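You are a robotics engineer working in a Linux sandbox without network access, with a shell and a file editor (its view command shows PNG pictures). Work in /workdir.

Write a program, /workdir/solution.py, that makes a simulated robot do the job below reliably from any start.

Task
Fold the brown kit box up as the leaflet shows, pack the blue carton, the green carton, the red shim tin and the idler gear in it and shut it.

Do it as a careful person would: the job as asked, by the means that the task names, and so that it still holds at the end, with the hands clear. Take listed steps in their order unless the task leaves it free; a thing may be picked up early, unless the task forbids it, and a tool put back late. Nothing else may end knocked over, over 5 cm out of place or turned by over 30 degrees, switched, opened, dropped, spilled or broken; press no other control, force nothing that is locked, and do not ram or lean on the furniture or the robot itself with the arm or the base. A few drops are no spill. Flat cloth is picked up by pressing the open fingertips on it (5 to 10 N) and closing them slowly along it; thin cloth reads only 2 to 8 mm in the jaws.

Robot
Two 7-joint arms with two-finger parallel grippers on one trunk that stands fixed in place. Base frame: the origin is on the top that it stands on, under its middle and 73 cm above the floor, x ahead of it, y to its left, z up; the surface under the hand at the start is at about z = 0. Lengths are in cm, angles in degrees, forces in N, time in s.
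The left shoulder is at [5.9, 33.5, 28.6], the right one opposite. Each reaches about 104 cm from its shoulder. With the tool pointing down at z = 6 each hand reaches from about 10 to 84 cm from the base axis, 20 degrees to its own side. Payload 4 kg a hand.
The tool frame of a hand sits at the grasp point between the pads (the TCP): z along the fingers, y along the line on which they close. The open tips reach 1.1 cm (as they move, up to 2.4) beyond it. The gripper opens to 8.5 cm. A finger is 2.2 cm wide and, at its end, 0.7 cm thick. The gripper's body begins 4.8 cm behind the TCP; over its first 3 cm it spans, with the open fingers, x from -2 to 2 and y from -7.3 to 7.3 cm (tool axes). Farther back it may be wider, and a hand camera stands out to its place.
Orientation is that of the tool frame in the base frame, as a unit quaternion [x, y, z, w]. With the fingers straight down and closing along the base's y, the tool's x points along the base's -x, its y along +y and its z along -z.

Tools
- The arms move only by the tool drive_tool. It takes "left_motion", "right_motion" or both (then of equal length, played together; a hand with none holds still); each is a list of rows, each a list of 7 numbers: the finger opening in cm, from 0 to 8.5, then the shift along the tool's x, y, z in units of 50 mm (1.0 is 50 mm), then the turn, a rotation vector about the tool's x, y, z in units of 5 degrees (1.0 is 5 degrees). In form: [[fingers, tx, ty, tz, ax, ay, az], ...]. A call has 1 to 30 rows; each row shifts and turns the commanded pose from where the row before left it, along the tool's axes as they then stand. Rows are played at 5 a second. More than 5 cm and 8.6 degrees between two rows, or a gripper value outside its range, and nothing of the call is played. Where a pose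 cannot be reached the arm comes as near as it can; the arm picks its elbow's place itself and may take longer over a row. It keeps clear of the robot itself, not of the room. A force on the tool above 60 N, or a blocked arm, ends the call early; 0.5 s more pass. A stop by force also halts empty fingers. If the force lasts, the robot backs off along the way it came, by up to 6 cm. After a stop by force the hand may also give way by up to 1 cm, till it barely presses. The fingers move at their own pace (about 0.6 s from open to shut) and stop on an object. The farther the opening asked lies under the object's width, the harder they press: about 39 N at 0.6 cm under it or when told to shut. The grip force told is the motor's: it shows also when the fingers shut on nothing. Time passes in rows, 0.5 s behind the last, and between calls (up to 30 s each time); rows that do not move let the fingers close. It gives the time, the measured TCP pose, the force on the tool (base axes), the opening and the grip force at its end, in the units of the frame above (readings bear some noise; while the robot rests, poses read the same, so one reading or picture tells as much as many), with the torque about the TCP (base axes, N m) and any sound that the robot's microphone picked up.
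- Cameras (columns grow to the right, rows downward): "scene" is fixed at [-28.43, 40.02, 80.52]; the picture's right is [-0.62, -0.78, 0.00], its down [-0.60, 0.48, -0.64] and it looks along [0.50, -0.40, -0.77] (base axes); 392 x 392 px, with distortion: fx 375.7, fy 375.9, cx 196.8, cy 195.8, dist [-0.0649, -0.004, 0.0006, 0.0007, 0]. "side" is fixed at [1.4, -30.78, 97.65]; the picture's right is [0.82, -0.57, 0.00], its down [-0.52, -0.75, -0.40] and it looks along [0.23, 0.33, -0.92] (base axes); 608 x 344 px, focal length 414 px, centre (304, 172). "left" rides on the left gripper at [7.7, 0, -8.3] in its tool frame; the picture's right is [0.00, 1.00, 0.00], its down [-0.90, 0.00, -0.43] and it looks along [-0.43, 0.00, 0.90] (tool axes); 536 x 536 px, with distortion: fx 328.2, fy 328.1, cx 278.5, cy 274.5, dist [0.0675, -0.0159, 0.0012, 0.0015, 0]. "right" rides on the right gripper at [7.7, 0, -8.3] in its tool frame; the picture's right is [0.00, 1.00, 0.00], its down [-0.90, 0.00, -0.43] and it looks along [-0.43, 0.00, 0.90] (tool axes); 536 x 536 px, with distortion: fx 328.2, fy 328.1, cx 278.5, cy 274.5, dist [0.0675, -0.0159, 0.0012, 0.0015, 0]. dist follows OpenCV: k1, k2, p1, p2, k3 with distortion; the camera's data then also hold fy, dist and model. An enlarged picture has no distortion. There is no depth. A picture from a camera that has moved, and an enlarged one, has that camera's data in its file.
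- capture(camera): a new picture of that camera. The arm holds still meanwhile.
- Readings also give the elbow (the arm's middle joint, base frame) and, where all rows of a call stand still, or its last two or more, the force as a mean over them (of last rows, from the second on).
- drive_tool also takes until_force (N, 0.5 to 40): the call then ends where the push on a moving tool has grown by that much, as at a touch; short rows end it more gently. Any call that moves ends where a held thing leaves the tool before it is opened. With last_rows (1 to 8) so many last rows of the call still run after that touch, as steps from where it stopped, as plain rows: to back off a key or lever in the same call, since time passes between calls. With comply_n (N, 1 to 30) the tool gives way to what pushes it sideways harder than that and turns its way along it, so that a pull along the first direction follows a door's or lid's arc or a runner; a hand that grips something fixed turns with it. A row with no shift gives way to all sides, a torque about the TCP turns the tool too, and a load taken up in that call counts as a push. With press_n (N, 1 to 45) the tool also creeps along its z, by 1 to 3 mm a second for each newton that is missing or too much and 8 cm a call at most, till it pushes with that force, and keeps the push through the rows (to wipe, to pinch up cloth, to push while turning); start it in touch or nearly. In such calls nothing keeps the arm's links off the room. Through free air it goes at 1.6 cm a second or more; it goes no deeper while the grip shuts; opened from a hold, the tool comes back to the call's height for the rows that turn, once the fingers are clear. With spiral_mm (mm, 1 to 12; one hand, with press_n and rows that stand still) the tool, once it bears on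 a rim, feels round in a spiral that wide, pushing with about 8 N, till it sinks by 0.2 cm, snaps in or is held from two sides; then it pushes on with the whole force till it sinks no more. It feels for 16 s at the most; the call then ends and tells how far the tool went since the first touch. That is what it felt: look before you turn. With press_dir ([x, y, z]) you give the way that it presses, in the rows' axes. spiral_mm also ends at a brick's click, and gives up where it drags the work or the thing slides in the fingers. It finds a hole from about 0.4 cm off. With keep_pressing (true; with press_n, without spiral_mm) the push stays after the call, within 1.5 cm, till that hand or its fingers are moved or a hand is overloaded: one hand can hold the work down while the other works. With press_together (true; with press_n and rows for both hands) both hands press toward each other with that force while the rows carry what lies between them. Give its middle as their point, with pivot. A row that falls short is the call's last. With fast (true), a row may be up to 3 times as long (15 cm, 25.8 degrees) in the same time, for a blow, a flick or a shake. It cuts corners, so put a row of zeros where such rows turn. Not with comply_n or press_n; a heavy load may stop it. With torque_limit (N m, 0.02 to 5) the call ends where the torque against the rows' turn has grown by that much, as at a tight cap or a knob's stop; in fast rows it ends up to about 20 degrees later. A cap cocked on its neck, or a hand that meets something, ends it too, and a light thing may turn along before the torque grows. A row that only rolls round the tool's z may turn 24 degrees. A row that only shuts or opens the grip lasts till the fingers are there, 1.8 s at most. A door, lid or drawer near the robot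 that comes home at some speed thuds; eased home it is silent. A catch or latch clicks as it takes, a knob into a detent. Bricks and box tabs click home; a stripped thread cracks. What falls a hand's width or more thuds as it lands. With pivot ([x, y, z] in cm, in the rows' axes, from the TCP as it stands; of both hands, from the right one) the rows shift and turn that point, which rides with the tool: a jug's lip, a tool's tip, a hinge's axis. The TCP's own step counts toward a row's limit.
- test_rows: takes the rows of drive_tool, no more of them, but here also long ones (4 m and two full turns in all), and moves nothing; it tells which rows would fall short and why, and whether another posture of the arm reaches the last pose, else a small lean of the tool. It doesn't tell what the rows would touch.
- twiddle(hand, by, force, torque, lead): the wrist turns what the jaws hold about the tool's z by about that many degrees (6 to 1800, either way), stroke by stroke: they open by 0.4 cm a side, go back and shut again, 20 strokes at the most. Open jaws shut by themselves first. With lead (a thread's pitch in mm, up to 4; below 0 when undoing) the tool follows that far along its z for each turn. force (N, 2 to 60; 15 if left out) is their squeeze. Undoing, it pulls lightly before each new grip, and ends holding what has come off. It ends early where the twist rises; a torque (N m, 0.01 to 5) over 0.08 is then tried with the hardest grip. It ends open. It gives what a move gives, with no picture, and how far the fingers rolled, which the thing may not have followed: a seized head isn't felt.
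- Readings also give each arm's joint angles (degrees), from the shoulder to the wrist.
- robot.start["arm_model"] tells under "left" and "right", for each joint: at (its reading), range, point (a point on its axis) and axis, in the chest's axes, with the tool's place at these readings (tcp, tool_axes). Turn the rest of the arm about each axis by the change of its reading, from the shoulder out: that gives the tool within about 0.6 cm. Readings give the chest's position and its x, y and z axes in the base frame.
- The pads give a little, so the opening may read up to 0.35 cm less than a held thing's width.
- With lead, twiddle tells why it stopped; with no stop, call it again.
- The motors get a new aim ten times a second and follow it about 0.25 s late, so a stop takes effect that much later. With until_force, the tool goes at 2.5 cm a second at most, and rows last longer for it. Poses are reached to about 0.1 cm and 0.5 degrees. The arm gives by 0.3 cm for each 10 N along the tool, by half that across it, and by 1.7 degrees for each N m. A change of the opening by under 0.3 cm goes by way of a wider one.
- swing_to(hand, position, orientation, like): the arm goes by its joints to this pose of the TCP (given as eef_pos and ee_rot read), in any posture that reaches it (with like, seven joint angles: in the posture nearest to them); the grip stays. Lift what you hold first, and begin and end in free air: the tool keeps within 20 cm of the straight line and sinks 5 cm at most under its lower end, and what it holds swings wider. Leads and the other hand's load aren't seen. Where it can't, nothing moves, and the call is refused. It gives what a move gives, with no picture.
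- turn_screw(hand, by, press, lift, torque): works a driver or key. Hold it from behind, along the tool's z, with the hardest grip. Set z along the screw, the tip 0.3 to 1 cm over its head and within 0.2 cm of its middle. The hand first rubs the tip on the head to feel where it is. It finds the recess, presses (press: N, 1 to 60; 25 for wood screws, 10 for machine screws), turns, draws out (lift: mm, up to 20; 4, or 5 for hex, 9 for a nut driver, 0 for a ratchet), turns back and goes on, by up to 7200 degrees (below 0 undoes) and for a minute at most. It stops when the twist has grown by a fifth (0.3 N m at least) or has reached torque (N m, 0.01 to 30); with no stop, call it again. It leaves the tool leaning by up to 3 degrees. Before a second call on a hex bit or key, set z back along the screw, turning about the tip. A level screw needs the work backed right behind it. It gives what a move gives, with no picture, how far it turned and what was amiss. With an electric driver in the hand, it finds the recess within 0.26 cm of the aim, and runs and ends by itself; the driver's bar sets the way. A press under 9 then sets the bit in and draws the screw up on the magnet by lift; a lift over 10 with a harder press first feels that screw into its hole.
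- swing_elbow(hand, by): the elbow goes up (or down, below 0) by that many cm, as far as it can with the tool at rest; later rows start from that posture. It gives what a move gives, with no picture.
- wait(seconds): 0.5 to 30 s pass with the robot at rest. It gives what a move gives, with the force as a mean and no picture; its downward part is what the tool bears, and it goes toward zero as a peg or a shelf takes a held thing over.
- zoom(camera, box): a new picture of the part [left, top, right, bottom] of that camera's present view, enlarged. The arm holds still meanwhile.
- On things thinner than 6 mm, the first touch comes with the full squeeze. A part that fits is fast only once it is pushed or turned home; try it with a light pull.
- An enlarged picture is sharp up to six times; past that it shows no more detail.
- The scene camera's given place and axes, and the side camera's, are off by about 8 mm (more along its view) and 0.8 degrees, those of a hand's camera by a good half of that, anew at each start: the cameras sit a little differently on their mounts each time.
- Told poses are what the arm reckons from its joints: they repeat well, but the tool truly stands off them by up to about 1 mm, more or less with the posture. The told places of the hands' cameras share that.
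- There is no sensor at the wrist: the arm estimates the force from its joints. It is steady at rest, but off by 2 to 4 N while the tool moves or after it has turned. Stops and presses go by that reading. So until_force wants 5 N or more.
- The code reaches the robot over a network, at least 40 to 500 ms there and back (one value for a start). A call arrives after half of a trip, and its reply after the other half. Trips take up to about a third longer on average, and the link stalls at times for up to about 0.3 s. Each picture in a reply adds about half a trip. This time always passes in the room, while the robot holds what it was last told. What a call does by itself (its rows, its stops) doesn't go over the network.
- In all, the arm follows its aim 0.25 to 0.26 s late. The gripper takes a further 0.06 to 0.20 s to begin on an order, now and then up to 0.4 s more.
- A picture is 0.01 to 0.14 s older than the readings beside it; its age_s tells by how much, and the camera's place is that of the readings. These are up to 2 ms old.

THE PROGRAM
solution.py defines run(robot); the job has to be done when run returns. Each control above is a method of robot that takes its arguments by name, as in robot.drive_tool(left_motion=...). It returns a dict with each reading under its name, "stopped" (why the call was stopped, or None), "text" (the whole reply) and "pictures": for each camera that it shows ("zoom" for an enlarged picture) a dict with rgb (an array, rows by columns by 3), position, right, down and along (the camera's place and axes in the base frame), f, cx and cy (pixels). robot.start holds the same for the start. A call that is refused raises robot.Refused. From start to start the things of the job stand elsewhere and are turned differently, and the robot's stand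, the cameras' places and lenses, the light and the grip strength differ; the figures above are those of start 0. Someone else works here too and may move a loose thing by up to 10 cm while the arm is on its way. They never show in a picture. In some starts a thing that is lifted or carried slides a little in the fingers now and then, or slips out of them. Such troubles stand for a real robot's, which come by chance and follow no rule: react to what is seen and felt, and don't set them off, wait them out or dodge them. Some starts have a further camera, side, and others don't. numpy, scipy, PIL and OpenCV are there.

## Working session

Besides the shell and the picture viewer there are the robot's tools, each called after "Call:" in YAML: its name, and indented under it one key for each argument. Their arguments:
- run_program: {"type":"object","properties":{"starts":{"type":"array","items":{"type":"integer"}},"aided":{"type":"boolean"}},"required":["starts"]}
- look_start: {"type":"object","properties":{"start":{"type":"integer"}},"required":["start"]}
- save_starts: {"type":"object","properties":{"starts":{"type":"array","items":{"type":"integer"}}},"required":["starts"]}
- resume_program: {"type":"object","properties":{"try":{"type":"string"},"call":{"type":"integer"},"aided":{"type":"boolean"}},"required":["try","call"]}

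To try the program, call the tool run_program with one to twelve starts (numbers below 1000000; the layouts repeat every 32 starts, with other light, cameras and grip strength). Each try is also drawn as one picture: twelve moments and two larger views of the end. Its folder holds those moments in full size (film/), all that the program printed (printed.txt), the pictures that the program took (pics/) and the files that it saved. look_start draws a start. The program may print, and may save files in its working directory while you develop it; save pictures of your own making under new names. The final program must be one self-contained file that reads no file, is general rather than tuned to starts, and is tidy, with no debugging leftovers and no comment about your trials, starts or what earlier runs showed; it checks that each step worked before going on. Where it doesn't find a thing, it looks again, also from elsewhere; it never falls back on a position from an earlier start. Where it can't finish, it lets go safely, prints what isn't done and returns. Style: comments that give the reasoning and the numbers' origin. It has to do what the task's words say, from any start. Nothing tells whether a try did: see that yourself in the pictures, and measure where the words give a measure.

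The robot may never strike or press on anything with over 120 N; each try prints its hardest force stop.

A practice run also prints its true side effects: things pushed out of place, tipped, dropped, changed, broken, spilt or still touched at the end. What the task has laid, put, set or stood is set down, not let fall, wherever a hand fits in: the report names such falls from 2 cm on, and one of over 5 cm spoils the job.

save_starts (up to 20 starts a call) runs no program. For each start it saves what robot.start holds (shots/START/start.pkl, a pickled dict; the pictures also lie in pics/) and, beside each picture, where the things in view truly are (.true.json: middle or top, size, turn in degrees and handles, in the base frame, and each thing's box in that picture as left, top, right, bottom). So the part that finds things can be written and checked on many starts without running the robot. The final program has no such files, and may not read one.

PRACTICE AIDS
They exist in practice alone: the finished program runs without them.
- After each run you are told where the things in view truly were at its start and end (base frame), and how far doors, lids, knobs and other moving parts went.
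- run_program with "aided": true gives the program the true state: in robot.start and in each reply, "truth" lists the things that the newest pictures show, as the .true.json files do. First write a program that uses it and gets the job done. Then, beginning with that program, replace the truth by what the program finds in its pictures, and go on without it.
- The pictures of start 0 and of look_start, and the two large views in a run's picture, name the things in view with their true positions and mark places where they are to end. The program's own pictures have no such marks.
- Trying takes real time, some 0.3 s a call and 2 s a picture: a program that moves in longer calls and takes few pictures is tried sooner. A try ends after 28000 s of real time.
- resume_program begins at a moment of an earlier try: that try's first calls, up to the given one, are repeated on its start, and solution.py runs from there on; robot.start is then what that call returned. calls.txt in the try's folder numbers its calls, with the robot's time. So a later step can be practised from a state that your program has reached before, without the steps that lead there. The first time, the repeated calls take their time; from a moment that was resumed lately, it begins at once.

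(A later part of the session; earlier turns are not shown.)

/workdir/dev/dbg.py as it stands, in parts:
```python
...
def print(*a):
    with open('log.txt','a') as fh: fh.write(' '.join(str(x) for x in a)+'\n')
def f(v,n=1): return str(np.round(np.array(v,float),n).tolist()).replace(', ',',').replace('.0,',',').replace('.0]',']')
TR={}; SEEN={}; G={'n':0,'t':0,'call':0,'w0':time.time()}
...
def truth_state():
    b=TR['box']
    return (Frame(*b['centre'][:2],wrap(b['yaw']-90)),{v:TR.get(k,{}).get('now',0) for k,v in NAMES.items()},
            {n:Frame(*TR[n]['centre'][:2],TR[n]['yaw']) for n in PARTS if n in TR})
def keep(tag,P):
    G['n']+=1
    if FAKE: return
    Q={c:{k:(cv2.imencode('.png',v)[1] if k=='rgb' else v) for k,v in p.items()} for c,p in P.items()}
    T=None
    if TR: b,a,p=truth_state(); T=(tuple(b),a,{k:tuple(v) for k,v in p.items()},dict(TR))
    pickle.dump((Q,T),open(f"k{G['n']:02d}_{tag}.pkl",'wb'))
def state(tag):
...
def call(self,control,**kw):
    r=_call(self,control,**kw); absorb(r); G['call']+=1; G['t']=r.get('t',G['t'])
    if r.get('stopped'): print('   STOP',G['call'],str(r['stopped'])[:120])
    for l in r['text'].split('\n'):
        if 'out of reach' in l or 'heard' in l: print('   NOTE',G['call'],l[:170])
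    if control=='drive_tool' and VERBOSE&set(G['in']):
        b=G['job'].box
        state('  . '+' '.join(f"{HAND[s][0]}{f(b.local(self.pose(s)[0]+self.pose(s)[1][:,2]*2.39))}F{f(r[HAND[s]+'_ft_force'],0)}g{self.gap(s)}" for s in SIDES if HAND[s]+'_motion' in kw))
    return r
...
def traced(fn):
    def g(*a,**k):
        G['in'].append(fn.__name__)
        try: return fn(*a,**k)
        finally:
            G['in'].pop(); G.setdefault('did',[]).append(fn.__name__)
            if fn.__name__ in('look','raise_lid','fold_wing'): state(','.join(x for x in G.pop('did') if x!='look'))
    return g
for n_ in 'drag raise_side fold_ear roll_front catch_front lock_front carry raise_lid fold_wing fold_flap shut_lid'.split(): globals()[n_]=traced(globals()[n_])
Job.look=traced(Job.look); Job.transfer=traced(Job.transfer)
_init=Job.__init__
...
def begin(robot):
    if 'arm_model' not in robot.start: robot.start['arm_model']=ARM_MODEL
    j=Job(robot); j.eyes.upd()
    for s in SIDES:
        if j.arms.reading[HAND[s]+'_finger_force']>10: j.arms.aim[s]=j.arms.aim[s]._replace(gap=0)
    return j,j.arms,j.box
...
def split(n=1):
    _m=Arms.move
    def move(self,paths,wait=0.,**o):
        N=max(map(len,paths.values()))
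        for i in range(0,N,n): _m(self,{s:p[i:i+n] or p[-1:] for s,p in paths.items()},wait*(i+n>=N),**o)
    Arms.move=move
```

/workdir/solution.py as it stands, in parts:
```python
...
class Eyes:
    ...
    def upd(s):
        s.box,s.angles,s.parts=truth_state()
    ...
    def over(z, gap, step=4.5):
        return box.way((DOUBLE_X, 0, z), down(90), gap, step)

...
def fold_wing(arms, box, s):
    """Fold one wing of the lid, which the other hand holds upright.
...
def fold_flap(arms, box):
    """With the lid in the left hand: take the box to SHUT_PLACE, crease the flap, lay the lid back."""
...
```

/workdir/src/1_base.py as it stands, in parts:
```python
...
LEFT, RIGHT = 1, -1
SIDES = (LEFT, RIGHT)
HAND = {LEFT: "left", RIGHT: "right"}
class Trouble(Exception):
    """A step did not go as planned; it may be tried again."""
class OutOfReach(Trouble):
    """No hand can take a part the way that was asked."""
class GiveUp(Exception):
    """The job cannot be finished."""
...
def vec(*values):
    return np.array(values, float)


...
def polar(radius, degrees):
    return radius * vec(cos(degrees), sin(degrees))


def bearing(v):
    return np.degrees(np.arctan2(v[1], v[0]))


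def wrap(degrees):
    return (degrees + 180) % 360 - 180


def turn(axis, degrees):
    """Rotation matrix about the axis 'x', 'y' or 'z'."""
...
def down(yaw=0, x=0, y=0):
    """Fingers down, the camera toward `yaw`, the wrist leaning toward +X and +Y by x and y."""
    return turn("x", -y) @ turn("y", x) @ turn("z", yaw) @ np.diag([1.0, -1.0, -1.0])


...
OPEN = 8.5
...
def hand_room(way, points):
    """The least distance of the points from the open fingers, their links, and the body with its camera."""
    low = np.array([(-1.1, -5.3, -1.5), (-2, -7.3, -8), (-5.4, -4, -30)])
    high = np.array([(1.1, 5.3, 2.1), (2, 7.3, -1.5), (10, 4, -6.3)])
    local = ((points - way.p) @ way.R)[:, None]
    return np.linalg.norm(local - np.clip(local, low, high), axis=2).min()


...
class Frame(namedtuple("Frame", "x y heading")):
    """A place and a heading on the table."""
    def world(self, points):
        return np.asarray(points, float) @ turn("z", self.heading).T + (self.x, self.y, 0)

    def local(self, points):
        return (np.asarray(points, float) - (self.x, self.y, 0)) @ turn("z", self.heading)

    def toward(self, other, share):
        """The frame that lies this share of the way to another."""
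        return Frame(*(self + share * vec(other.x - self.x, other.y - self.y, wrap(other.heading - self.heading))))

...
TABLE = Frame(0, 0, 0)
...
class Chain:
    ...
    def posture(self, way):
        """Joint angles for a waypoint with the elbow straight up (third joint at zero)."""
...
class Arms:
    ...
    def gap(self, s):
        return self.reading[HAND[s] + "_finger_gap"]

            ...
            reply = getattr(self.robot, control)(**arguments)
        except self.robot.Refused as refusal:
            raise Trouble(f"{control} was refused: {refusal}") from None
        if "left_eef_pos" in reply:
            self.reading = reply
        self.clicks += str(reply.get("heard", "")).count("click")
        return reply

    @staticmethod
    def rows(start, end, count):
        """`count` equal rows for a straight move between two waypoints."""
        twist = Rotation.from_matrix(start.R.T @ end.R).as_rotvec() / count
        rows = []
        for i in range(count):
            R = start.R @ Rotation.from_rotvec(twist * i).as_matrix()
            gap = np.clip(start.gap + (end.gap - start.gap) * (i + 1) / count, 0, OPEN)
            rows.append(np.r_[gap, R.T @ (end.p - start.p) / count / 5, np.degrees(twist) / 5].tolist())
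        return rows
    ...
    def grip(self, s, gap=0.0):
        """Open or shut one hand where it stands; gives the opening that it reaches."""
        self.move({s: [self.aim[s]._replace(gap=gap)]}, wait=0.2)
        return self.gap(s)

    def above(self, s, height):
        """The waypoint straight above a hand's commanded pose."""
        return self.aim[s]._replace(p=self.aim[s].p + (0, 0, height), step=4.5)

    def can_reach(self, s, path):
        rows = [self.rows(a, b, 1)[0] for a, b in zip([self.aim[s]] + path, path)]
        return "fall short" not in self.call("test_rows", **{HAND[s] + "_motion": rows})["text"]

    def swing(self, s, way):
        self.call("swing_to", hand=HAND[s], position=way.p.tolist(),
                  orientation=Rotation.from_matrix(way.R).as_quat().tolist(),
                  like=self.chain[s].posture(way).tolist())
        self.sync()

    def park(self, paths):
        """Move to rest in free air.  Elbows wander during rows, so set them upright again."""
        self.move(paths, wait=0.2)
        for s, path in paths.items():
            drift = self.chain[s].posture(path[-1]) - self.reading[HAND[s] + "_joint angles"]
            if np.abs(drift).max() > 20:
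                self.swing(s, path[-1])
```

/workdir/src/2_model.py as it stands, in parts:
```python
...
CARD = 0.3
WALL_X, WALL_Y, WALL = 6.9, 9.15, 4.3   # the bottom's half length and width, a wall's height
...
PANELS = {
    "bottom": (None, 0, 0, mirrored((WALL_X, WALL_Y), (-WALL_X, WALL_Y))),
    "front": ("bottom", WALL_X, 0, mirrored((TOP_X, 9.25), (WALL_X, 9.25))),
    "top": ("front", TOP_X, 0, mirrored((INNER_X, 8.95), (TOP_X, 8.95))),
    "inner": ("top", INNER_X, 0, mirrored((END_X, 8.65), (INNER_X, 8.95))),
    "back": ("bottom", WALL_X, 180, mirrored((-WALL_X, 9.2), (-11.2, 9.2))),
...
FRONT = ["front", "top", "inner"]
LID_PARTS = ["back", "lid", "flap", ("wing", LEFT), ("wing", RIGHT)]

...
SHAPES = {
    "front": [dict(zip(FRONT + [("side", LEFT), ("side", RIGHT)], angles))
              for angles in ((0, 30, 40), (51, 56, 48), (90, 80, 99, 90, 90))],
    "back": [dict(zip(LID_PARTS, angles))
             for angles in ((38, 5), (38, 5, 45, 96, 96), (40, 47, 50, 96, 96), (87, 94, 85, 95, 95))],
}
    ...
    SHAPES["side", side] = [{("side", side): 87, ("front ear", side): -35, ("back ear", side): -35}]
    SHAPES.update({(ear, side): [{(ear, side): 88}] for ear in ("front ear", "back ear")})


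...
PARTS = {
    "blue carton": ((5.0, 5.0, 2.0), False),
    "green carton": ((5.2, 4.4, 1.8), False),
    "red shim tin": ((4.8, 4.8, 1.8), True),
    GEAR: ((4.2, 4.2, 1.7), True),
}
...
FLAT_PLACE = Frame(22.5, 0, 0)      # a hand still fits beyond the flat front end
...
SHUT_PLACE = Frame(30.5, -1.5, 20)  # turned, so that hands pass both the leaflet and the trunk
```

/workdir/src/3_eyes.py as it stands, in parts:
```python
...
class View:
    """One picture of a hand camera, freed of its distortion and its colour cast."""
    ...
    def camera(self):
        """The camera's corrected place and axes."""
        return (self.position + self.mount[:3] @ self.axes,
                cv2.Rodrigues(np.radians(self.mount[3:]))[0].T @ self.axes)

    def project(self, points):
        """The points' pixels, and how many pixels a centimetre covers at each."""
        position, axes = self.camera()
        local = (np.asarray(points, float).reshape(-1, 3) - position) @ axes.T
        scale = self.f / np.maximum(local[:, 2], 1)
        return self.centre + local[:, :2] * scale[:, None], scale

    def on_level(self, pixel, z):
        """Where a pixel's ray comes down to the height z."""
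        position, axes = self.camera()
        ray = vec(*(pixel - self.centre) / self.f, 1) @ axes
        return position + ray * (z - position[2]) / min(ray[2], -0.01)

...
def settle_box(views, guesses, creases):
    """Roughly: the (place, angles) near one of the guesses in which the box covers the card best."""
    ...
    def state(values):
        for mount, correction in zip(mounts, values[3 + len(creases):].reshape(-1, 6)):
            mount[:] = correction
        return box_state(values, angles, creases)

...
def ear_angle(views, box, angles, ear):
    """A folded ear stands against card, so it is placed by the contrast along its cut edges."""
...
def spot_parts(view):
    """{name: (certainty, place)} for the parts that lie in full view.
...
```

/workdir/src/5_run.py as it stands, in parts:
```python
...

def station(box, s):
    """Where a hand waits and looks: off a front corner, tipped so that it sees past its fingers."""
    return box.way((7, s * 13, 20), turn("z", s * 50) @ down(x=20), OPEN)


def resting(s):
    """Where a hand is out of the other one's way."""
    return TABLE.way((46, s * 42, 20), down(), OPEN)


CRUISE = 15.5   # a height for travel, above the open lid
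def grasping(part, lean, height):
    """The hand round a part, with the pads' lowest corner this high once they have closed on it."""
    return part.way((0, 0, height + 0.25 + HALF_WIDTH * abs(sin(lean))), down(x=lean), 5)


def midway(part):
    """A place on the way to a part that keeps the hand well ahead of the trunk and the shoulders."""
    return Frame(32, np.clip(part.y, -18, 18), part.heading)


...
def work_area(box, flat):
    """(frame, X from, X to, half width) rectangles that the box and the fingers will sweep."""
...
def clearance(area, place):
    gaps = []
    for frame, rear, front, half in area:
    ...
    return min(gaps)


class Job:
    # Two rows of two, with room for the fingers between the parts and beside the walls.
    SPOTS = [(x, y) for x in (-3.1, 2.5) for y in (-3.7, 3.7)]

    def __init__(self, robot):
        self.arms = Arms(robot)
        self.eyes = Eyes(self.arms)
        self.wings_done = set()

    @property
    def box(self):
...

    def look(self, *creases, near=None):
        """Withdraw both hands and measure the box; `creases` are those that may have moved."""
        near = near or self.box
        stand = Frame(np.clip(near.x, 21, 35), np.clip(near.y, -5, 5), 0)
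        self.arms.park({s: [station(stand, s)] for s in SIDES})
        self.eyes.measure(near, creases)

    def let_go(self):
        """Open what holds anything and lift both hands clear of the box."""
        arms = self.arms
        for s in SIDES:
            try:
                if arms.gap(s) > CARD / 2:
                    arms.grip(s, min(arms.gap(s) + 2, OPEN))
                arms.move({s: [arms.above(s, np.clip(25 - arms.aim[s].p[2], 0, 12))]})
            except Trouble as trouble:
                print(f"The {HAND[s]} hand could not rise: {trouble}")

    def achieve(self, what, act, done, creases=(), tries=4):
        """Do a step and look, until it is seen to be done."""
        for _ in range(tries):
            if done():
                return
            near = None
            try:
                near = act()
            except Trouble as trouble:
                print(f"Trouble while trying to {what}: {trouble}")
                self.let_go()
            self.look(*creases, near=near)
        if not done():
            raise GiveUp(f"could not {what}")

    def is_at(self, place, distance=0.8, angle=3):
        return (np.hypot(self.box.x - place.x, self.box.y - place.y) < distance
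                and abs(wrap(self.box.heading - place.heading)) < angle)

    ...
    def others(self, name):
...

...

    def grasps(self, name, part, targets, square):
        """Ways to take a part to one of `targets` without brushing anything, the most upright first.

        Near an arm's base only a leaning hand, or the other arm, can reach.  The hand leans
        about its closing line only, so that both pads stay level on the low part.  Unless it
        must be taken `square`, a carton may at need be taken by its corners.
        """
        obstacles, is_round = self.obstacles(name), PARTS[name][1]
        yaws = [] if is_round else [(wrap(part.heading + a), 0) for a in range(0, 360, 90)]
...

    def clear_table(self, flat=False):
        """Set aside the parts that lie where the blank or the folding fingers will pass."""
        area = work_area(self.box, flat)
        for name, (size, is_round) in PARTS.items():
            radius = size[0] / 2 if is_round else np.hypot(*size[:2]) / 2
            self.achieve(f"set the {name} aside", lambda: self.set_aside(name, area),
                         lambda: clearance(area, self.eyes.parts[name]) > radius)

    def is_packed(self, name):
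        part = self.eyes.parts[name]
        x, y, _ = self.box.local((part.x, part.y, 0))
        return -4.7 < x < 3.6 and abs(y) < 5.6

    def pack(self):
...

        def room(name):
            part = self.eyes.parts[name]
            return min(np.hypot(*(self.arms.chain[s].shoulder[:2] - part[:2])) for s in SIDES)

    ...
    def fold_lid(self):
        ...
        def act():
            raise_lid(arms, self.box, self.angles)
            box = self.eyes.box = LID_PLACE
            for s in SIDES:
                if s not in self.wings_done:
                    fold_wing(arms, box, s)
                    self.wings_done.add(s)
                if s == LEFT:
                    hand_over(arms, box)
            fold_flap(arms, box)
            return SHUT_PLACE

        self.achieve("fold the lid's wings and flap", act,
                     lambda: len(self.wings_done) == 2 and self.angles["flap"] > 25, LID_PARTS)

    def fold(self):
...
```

```bash
cd /workdir && cat >> src/3_eyes.py <<'E'
class Eyes:
    """What is known of the box and the parts, kept up to date with the hands' cameras."""

    # (x, y, yaw) from which the left hand searches its half of the table; mirrored for the right.
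    LOOKOUTS = [(28, 20, -25), (20, 19, 5), (36, 13, 0), (38, 32, 0), (24, 46, 0)]
    # A right fit has over 0.8 of its outline on the card's edge, a wrong one under 0.5.
    GOOD_FIT = 0.62

    def __init__(self, arms):
        self.arms, self.box, self.parts = arms, None, {}
        self.angles = dict.fromkeys(PANELS, 0)
        self.mounts = {s: np.zeros(6) for s in SIDES}

    def view(self, s):
        return View(self.arms.call("capture", camera=HAND[s])["pictures"][HAND[s]], self.mounts[s])

    def views_from(self, ways):
        self.arms.park({s: [way] for s, way in ways.items()})
        return [self.view(s) for s in ways]

    def lookout(self, x, y, yaw):
        return {s: TABLE.way((x, s * y, 24), down(s * yaw), OPEN) for s in SIDES}

    @staticmethod
    def stations(near):
        """Where the hands wait and look: off the box's front corners, tipped to see past the fingers."""
        stand = Frame(np.clip(near.x, 21, 35), np.clip(near.y, -5, 5), 0)
        return {s: stand.way((7, s * 13, 20), turn("z", s * 50) @ down(x=20), OPEN) for s in SIDES}

    def survey(self):
        """Find the flat blank and the parts.  Seen from two places, the blank also calibrates each camera."""
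        ways = self.lookout(*self.LOOKOUTS[0])
        for s in SIDES:
            self.arms.swing(s, ways[s])
        views = self.views_from(ways) + self.views_from(self.stations(FLAT_PLACE))
        for lookout in self.LOOKOUTS[1:]:
            card = np.array([view.on_level(8 * pixel[::-1], 0)[:2] for view in views
                             for pixel in np.argwhere((view.card & ~view.hidden)[::8, ::8])]).reshape(-1, 2)
            card = card[(abs(card - FLAT_PLACE[:2]) < 25).all(1)]
            if len(card):
                # The blank's middle lies 4 cm behind that of the bottom.
                guesses = [(Frame(*(np.median(card, 0) + polar(4, h)), h), self.angles) for h in range(0, 360, 30)]
                self.box, _, quality = fit_box(views, *settle_box(views, guesses, []), [], list(self.mounts.values()))
                if quality > self.GOOD_FIT:
                    return self.find_parts(views)
            for mount in self.mounts.values():
                mount[:] = 0
            views += self.views_from(self.lookout(*lookout))
        raise GiveUp("the flat box was not found")

    def measure(self, creases=(), near=None):
        """Measure the box anew.  It may have been taken `near` another place, and these creases bent."""
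        places = {self.box, near or self.box}
        shapes = [{}] + (SHAPES[creases[0]] if creases else [])
        views = self.views_from(self.stations(near or self.box))
        for lookout in self.LOOKOUTS[:3]:
            guesses = [(place, {**self.angles, **shape}) for place in places for shape in shapes]
            box, angles, quality = fit_box(views, *settle_box(views, guesses, creases), creases)
            if quality > self.GOOD_FIT:
                for ear in set(creases) & EARS:
                    angles[ear] = ear_angle(views, box, angles, ear)
                self.box, self.angles = box, angles
                return self.find_parts(views)
            # Then it has been pushed about, or some other panel has moved too.
            places = {Frame(*(box[:2] + polar(6, a)), box.heading + h) for a in (0, 120, 240) for h in (-30, 30)} | {box}
            creases = list(dict.fromkeys([*creases, "front", ("side", LEFT), ("side", RIGHT), "back", "lid"]))
            views += self.views_from(self.lookout(*lookout))
        raise GiveUp("the box can no longer be made out")

    def find_parts(self, views):
        """Note the parts that these views show in new places, search for missing ones, and end at the stations."""
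        for lookout in self.LOOKOUTS + [None]:
            sightings = [(certainty * view.project((*place[:2], 0))[1][0], certainty, name, place)
                         for view in views for name, (certainty, place) in spot_parts(view).items()]
            best = {name: (certainty, place) for _, certainty, name, place in sorted(sightings)}
            for name, (certainty, place) in best.items():
                # From afar a part may seem 2.5 cm off, which must not spoil a closer measurement.
                if name not in self.parts or (certainty > 0.75 and place.distance(self.parts[name]) > 3):
                    self.parts[name] = place
            missing = [name for name in PARTS if name not in self.parts]
            if not missing:
                return self.arms.park({s: [way] for s, way in self.stations(self.box).items()})
            if lookout:
                views = self.views_from(self.lookout(*lookout))
        raise GiveUp(f"the {missing[0]} was not found")

    def pinpoint(self, name, s, floor):
        """Measure a part that lies on this level under an open hand."""
        view = self.view(s)
        view.position[2] -= floor
        del self.parts[name]
        found = spot_parts(view)
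        if name not in found:
            raise Trouble(f"the {name} is not where it should be")
        self.parts[name] = found[name][1]
        return self.parts[name]


E
python3 - <<'E'
p='/workdir/src/2_model.py'; s=open(p).read()
s=s.replace('''LID_PARTS = [''','''EARS = {(ear, side) for ear in ("front ear", "back ear") for side in SIDES}
LID_PARTS = [''')
s=s.replace('''    SHAPES.update({(ear, side): [{(ear, side): 88}] for ear in ("front ear", "back ear")})
''','''SHAPES.update({ear: [{ear: 88}] for ear in EARS})
''')
open(p,'w').write(s)
p='/workdir/src/1_base.py'; s=open(p).read()
s=s.replace('''    def toward(self, other, share):''','''    def distance(self, other):
        return np.hypot(other.x - self.x, other.y - self.y)

    def toward(self, other, share):''')
s=s.replace('''        """Move to rest in free air.  Elbows wander during rows, so set them upright again."""
        self.move(paths, wait=0.2)
        for s, path in paths.items():
            drift = self.chain[s].posture(path[-1]) - self.reading[HAND[s] + "_joint angles"]
            if np.abs(drift).max() > 20:
                self.swing(s, path[-1])
''','''        """Move to rest in free air.  Elbows wander during rows, so set them upright again."""
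        self.move({s: [way] for s, way in ways.items()}, wait=0.2)
        for s, way in ways.items():
            drift = self.chain[s].posture(way) - self.reading[HAND[s] + "_joint angles"]
            if np.abs(drift).max() > 20:
                self.swing(s, way)
''').replace("def park(self, paths)","def park(self, ways)")
open(p,'w').write(s)
p='/workdir/src/3_eyes.py'; s=open(p).read()
s=s.replace("self.arms.park({s: [way] for s, way in ways.items()})","self.arms.park(ways)").replace("self.arms.park({s: [way] for s, way in self.stations(self.box).items()})","self.arms.park(self.stations(self.box))")
s=s.replace('''    def lookout(self, x, y, yaw):''','''    @staticmethod
    def lookout(x, y, yaw):''')
open(p,'w').write(s)

p='/workdir/src/5_run.py'; s=open(p).read()
a=s.index('def station('); b=s.index('def resting(')
s=s[:a]+s[b:]
a=s.index('    def look(self'); b=s.index('    def let_go(')
s=s[:a]+s[b:]
s=s.replace("self.look(*creases, near=near)","self.eyes.measure(creases, near)")
s=s.replace('''        return (np.hypot(self.box.x - place.x, self.box.y - place.y) < distance
                and abs(wrap(self.box.heading - place.heading)) < angle)''','''        return self.box.distance(place) < distance and abs(wrap(self.box.heading - place.heading)) < angle''')
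s=s.replace("for x in (-3.1, 2.5) for y","for x in (-3.15, 2.7) for y").replace("        self.wings_done = set()\n","        self.creased = set()\n")
a=s.index('    def grasps(self'); b=s.index('    def clear_table(')
s=s[:a]+'''    def is_inside(self, place):
        x, y, _ = self.box.local((place.x, place.y, 0))
        return abs(x) < WALL_X and abs(y) < WALL_Y

    def grasps(self, name, targets):
        """Ways to take a part to one of `targets` without brushing anything, the most upright first.

        Near an arm's base only a leaning hand, or the other arm, can reach.  The hand leans
        about its closing line only, so that both pads stay level on the low part.  A carton
        that is only set aside may at need be taken by its corners.
        """
        part, obstacles, is_round = self.eyes.parts[name], self.obstacles(name), PARTS[name][1]
        yaws = [] if is_round else [(wrap(part.heading + a), 0) for a in range(0, 360, 90)]
        if is_round or not any(map(self.is_inside, targets)):
            yaws += [(yaw, 0 if is_round else 100) for yaw in range(-150, 151, 10)]
        if self.is_inside(part):
            yaws = [(self.box.heading, 0)]
        options = []
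        for s, (yaw, cost), lean in itertools.product(SIDES, yaws, (0, -12, 12, -24, 24, 32)):
            chain, other = self.arms.chain[s], self.arms.chain[-s]
            source = part._replace(heading=yaw)

            def has_room(place):
                # In the box the hand may lean far only away from the nearer wall.
                toward_wall = lean * np.sign(self.box.local((place.x, place.y, 0))[0])
                if self.is_inside(place) and not -24 <= toward_wall <= 12:
                    return False
                wrist = chain.wrist(grasping(place, lean, 0))
                return (25.5 < np.linalg.norm(wrist - chain.shoulder) < 69 and wrist[0] > -12
                        and np.linalg.norm((wrist - other.shoulder)[:2]) > 17 and np.linalg.norm(wrist[:2]) > 11)

            target = has_room(source) and next(filter(has_room, targets), None)
            if target and (self.is_inside(part)
                           or min(hand_room(grasping(source, lean, z), obstacles) for z in (0, 4, 8, 12)) > 0.3):
                wrist = chain.wrist(grasping(source, lean, 0))
                cost += abs(lean) + 0.1 * abs(yaw - bearing(wrist - chain.shoulder) / 2)
                if s * part.y < 0:
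                    cost += 20 + 2 * max(0, 14 - wrist[0])
                options.append((cost, s, source, lean, target))
        return [option[1:] for option in sorted(options)]

    def route(self, name, source, lean, target):
        """(place, height) for carrying a part, no higher than need be in case it should slip."""
        obstacles, route = self.obstacles(name), []
        places = [source, target] if self.is_inside(source) else [source, midway(source), target]
        for start, end in zip(places, places[1:]):
            def is_clear(height):
                high = obstacles[obstacles[:, 2] > height - 1.4]
                return not len(high) or all(hand_room(grasping(start.toward(end, share), lean, height), high) > 3
                                            for share in np.linspace(0, 1, 12))

            height = next(filter(is_clear, np.arange(3.5, CRUISE, 1.5)), CRUISE)
            route += [(start, height), (end, height)]
        return route

    def plan_transfer(self, name, targets):
        for s, source, lean, target in self.grasps(name, targets)[:30]:
            path = [(midway(source), CRUISE), (source, CRUISE), (source, 0),
                    *self.route(name, source, lean, target), (target, 0), (target, CRUISE)]
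            if self.arms.can_reach(s, [grasping(place, lean, height) for place, height in path]):
                return s, source, lean, target
        raise OutOfReach(f"the {name} is out of reach")

    def transfer(self, name, targets):
        """Pick a part up and set it down at the first of the places that suits."""
        arms, (length, width, _) = self.arms, PARTS[name][0]
        arms.park({s: resting(s) for s in SIDES})
        s, source, lean, target = self.plan_transfer(name, targets)

        def at(place, height, gap=0.0, step=4.5):
            return grasping(place, lean, height + CARD * self.is_inside(place))._replace(gap=gap, step=step)

        def lower(place, gap=0.0):
            """Feel for the ground; gives the height at which something was met."""
            arms.move({s: [at(place, 5.5 if self.is_inside(place) else 3, gap, 3)]})
            arms.move({s: [at(place, 0, gap, 0.45)]}, until_force=9)
            return arms.aim[s].p[2] - at(place, 0).p[2]

        def look_at(place):
            arms.move({s: [at(place, 8, arms.aim[s].gap), at(place, 8, OPEN)] if self.is_inside(place)
                       else [at(place, 5, OPEN)]}, wait=0.4)
            return self.eyes.pinpoint(name, s, CARD * self.is_inside(place))

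        def pick_up():
            # A last look from right above: the part may have been moved meanwhile.
            known = self.eyes.parts[name]
            seen = look_at(source)
            swivel = 0 if self.is_inside(source) else (seen.heading - known.heading + 45) % 90 - 45
            if seen.distance(known) > 1.3 or abs(swivel) > 15:
                raise Trouble(f"the {name} has moved")
            grasp = seen._replace(heading=source.heading + swivel)
            if lower(grasp, length + 1.3 if self.is_inside(source) else OPEN) > 0.6:
                raise Trouble(f"the fingers do not get round the {name}")
            widest = length if self.is_inside(target) else np.hypot(length, width)
            if not width - 0.7 < arms.grip(s) < widest + 0.5:
                raise Trouble(f"the {name} is not squarely in the fingers")

        route, here = [at(*point) for point in self.route(name, source, lean, target)], source
        arms.move({s: [at(midway(source), CRUISE, OPEN), at(source, CRUISE, OPEN)]})
        try:
            pick_up()
            here = target
            arms.move({s: [route[0]._replace(step=2)] + route[1:]})
            if arms.gap(s) < 1.5:
                del self.eyes.parts[name]
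                raise Trouble(f"the {name} slipped out")
            if lower(target) > 0.8 and self.is_inside(target):
                # It has slid in the fingers and now meets a wall or a neighbour: start over.
                here = source
                arms.move({s: route[::-1]})
                lower(source)
            arms.grip(s, min(arms.gap(s) + 1.1, OPEN))
            look_at(here)
        finally:
            if arms.aim[s].gap == 0:
                arms.grip(s, min(arms.gap(s) + 1.1, OPEN))
            arms.move({s: [at(place, CRUISE, arms.aim[s].gap) for place in (here, midway(here))]})

    def set_aside(self, name, area):
        part = self.eyes.parts[name]
        free = [Frame(x, s * y, 0) for x in (22, 26, 30) for y in range(22, 40, 3) for s in SIDES]
        free = [f for f in free if clearance(area, f) > 4.5 and all(f.distance(p) > 9.5 for p in self.others(name))]
        self.transfer(name, sorted(free, key=Frame(30, part.y, 0).distance))

'''+s[b:]
a=s.index('    def is_packed(self'); b=s.index('        def room(name):')
s=s[:a]+'''    def spots(self):
        return [Frame(*self.box.world((x, y, 0))[:2], self.box.heading) for x, y in self.SPOTS]

    def is_packed(self, name):
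        return min(map(self.eyes.parts[name].distance, self.spots())) < 1.3

    def pack(self):
        def put_in(name):
            try:
                self.transfer(name, [f for f in self.spots() if all(f.distance(p) > 4 for p in self.others(name))])
            except OutOfReach:
                self.set_aside(name, work_area(self.box, flat=False))

'''+s[b:]
s=s.replace('''                if s not in self.wings_done:
                    fold_wing(arms, box, s)
                    self.wings_done.add(s)''','''                if ("wing", s) not in self.creased:
                    fold_wing(arms, box, s)
                    self.creased.add(("wing", s))''').replace('''            fold_flap(arms, box)
            return SHUT_PLACE

        self.achieve("fold the lid's wings and flap", act,
                     lambda: len(self.wings_done) == 2 and self.angles["flap"] > 25, LID_PARTS)''','''            fold_flap(arms, box)
            self.creased.add("flap")
            return SHUT_PLACE

        # Wings and flap hardly show in the outline; the finger gaps have told that they were bent.
        self.achieve("fold the lid's wings and flap", act, lambda: len(self.creased) == 3, LID_PARTS)''')
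open(p,'w').write(s)

p='/workdir/dev/dbg.py'; s=open(p).read()
s=s.replace("Job.look=traced(Job.look); Job.transfer=traced(Job.transfer)",'''Eyes.measure=traced(Eyes.measure); Eyes.survey=traced(Eyes.survey); Job.transfer=traced(Job.transfer)
_fit=fit_box
def fit_box(views,box,angles,creases,mounts=()):
    b,a,q=_fit(views,box,angles,creases,mounts); G['fit']=f' q{q:.2f}'
    if TR:
        tb,ta,_=truth_state(); e=vec(b.x-tb.x,b.y-tb.y,wrap(b.heading-tb.heading))
        if np.hypot(*e[:2])>.35 or abs(e[2])>1.5: G['fit']+=' ERR'+f(e)
    else: G['fit']+=f(b)+f([a[c] for c in creases],0)
    if q<.7: print('   LOWQ',G['fit'],f(b),f([a[c] for c in creases],0))
    if len(mounts): pickle.dump(G['job'].eyes.mounts,open('mount.p','wb'))
    return b,a,q
_pin=Eyes.pinpoint
def pin(self,name,s,floor):
    G['tag']='pin_'+name.split()[0]
    try: p=_pin(self,name,s,floor)
    finally: G.pop('tag')
    t=truth_state()[2].get(name,p) if TR else p
    G['pin']=G.get('pin',' '+name[0])+f' e{p.distance(t):.1f}'+(f(self.box.local((t.x,t.y,0))[:2]) if floor else ''); return p
Eyes.pinpoint=pin''')
s=s.replace('''            if fn.__name__ in('look','raise_lid','fold_wing'): state(','.join(x for x in G.pop('did') if x!='look'))''','''            if fn.__name__ in('measure','survey','raise_lid','fold_wing'): state(','.join(x for x in G.pop('did') if x!='measure')+G.pop('pin','')+G.pop('fit',''))''')
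s=s.replace('''    if r.get('stopped'): print(''','''    if control=='capture': keep(G.get('tag','look'),r['pictures'])
    if r.get('stopped'): print(''')
s=s.replace("{G['n']:02d}","{G['n']:03d}")
s=s.replace('''    j=Job(robot); j.eyes.upd()''','''    j=Job(robot); j.eyes.box,a,j.eyes.parts=truth_state(); j.eyes.angles.update(a)''')
open(p,'w').write(s)
E
cat > mk <<'E'
#!/bin/bash
# mk [extra]: debug build;  mk final: the deliverable
cd /workdir
if [ "$1" = final ]; then cat src/[1-5]_*.py > solution.py; else cat src/[1-5]_*.py dev/dbg.py $1 > solution.py; fi
python3 -m py_compile solution.py; python3 -m pyflakes solution.py 2>/dev/null
E
./mk; grep -n "as was asked" -r runs/05[3-9]*/ 2>/dev/null | head -3 | cut -c1-250
```

```text
runs/053_start32/solution.py:248:            elif "as was asked" not in why:
runs/053_start36/log.txt:22:   STOP 187 stopped in row 5 (right hand): the force on the tool changed by as much as was asked; the commanded pose now lies on the
runs/053_start36/solution.py:248:            elif "as was asked" not in why:
```

```bash
cd /workdir && python3 - <<'E'
p='/workdir/src/5_run.py'; s=open(p).read()
a=s.index('    def plan_transfer(self'); b=s.index('    def set_aside(')
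s=s[:a]+'''    def transfer(self, name, targets):
        """Pick a part up and set it down at the first of the places that suits."""
        self.arms.park({s: resting(s) for s in SIDES})
        for s, source, lean, target in self.grasps(name, targets)[:30]:
            route = self.route(name, source, lean, target)
            path = [(midway(source), CRUISE), (source, CRUISE), (source, 0), *route, (target, 0), (target, CRUISE)]
            if self.arms.can_reach(s, [grasping(place, lean, height) for place, height in path]):
                return Transfer(self.arms, self.eyes, name, s, lean).run(route)
        raise OutOfReach(f"the {name} is out of reach")

'''+s[b:]
a=s.index('    def is_inside(self'); b=s.index('    def grasps(')
s=s[:a]+s[b:]
s=s.replace("any(map(self.is_inside, targets))","any(is_inside(self.box, t) for t in targets)").replace("self.is_inside(","is_inside(self.box, ")
s=s.replace('''class Job:
''','''def is_inside(box, place):
    x, y, _ = box.local((place.x, place.y, 0))
    return abs(x) < WALL_X and abs(y) < WALL_Y


class Transfer:
    """One hand, at one lean, takes one part along a route of (place, height)."""

    def __init__(self, arms, eyes, name, s, lean):
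        self.arms, self.eyes, self.name, self.s, self.lean = arms, eyes, name, s, lean

    def floor(self, place):
        return CARD * is_inside(self.eyes.box, place)

    def at(self, place, height, gap=None, step=4.5):
        gap = self.arms.aim[self.s].gap if gap is None else gap
        return grasping(place, self.lean, height + self.floor(place))._replace(gap=gap, step=step)

    def move(self, *path, **options):
        self.arms.move({self.s: list(path)}, **options)

    def height(self, place):
        return self.arms.aim[self.s].p[2] - self.at(place, 0).p[2]

    def is_holding(self):
        return self.arms.aim[self.s].gap == 0 and self.arms.gap(self.s) > 1.5

    def feel_down(self, place):
        """Sink straight to the ground, or until something is met; gives the height that is left."""
        self.move(self.arms.above(self.s, -self.height(place))._replace(step=0.45), until_force=9)
        return self.height(place)

    def release(self):
        """Open only a little, as there is no more room in the box."""
        self.arms.grip(self.s, min(self.arms.gap(self.s) + 1.1, OPEN))

    def look_at(self, place):
        height = 8 if self.floor(place) else 5
        self.move(self.at(place, height), self.at(place, height, OPEN), wait=0.4)
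        return self.eyes.pinpoint(self.name, self.s, self.floor(place))

    def pick_up(self, source, square):
        length, width, _ = PARTS[self.name][0]
        # A last look from right above: the part may have been moved meanwhile.
        known = self.eyes.parts[self.name]
        seen = self.look_at(source)
        swivel = 0 if self.floor(source) else (seen.heading - known.heading + 45) % 90 - 45
        if seen.distance(known) > 1.3 or abs(swivel) > 15:
            raise Trouble(f"the {self.name} has moved")
        grasp = seen._replace(heading=source.heading + swivel)
        self.move(self.at(grasp, 5.5, length + 1.3) if self.floor(source) else self.at(grasp, 3))
        if self.feel_down(grasp) > 0.6:
            raise Trouble(f"the fingers do not get round the {self.name}")
        if not width - 0.7 < self.arms.grip(self.s) < (length if square else np.hypot(length, width)) + 0.5:
            raise Trouble(f"the {self.name} is not squarely in the fingers")

    def take_along(self, route):
        """Carry the part and lower it; gives the height at which it met something."""
        self.move(self.at(*route[0], step=2), *(self.at(*point) for point in route[1:]))
        height = self.feel_down(route[-1][0]) if self.is_holding() else None
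        if not self.is_holding():
            del self.eyes.parts[self.name]
            raise Trouble(f"the {self.name} slipped out")
        return height

    def run(self, route):
        source, target = route[0][0], route[-1][0]
        self.move(self.at(midway(source), CRUISE), self.at(source, CRUISE))
        here = source
        try:
            self.pick_up(source, square=self.floor(target) > 0)
            if self.take_along(route) > 0.8 and self.floor(target):
                self.take_along(route[::-1])  # it sits so far off in the fingers that it meets a wall or a neighbour
            else:
                here = target
            self.release()
            self.look_at(here)
        finally:
            if self.is_holding():
                self.feel_down(here)
                self.release()
            self.move(self.arms.above(self.s, CRUISE - self.height(here)), self.at(midway(here), CRUISE))


class Job:
''')
open(p,'w').write(s)
p='/workdir/dev/dbg.py'; s=open(p).read()
s=s.replace("str(r['stopped'])[:120]","str(r['stopped']).replace('the force on the tool changed by as much as was asked','touch')[:90].split('; the commanded')[0]")
open(p,'w').write(s)
E
./mk
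```

```text
(no output)
```

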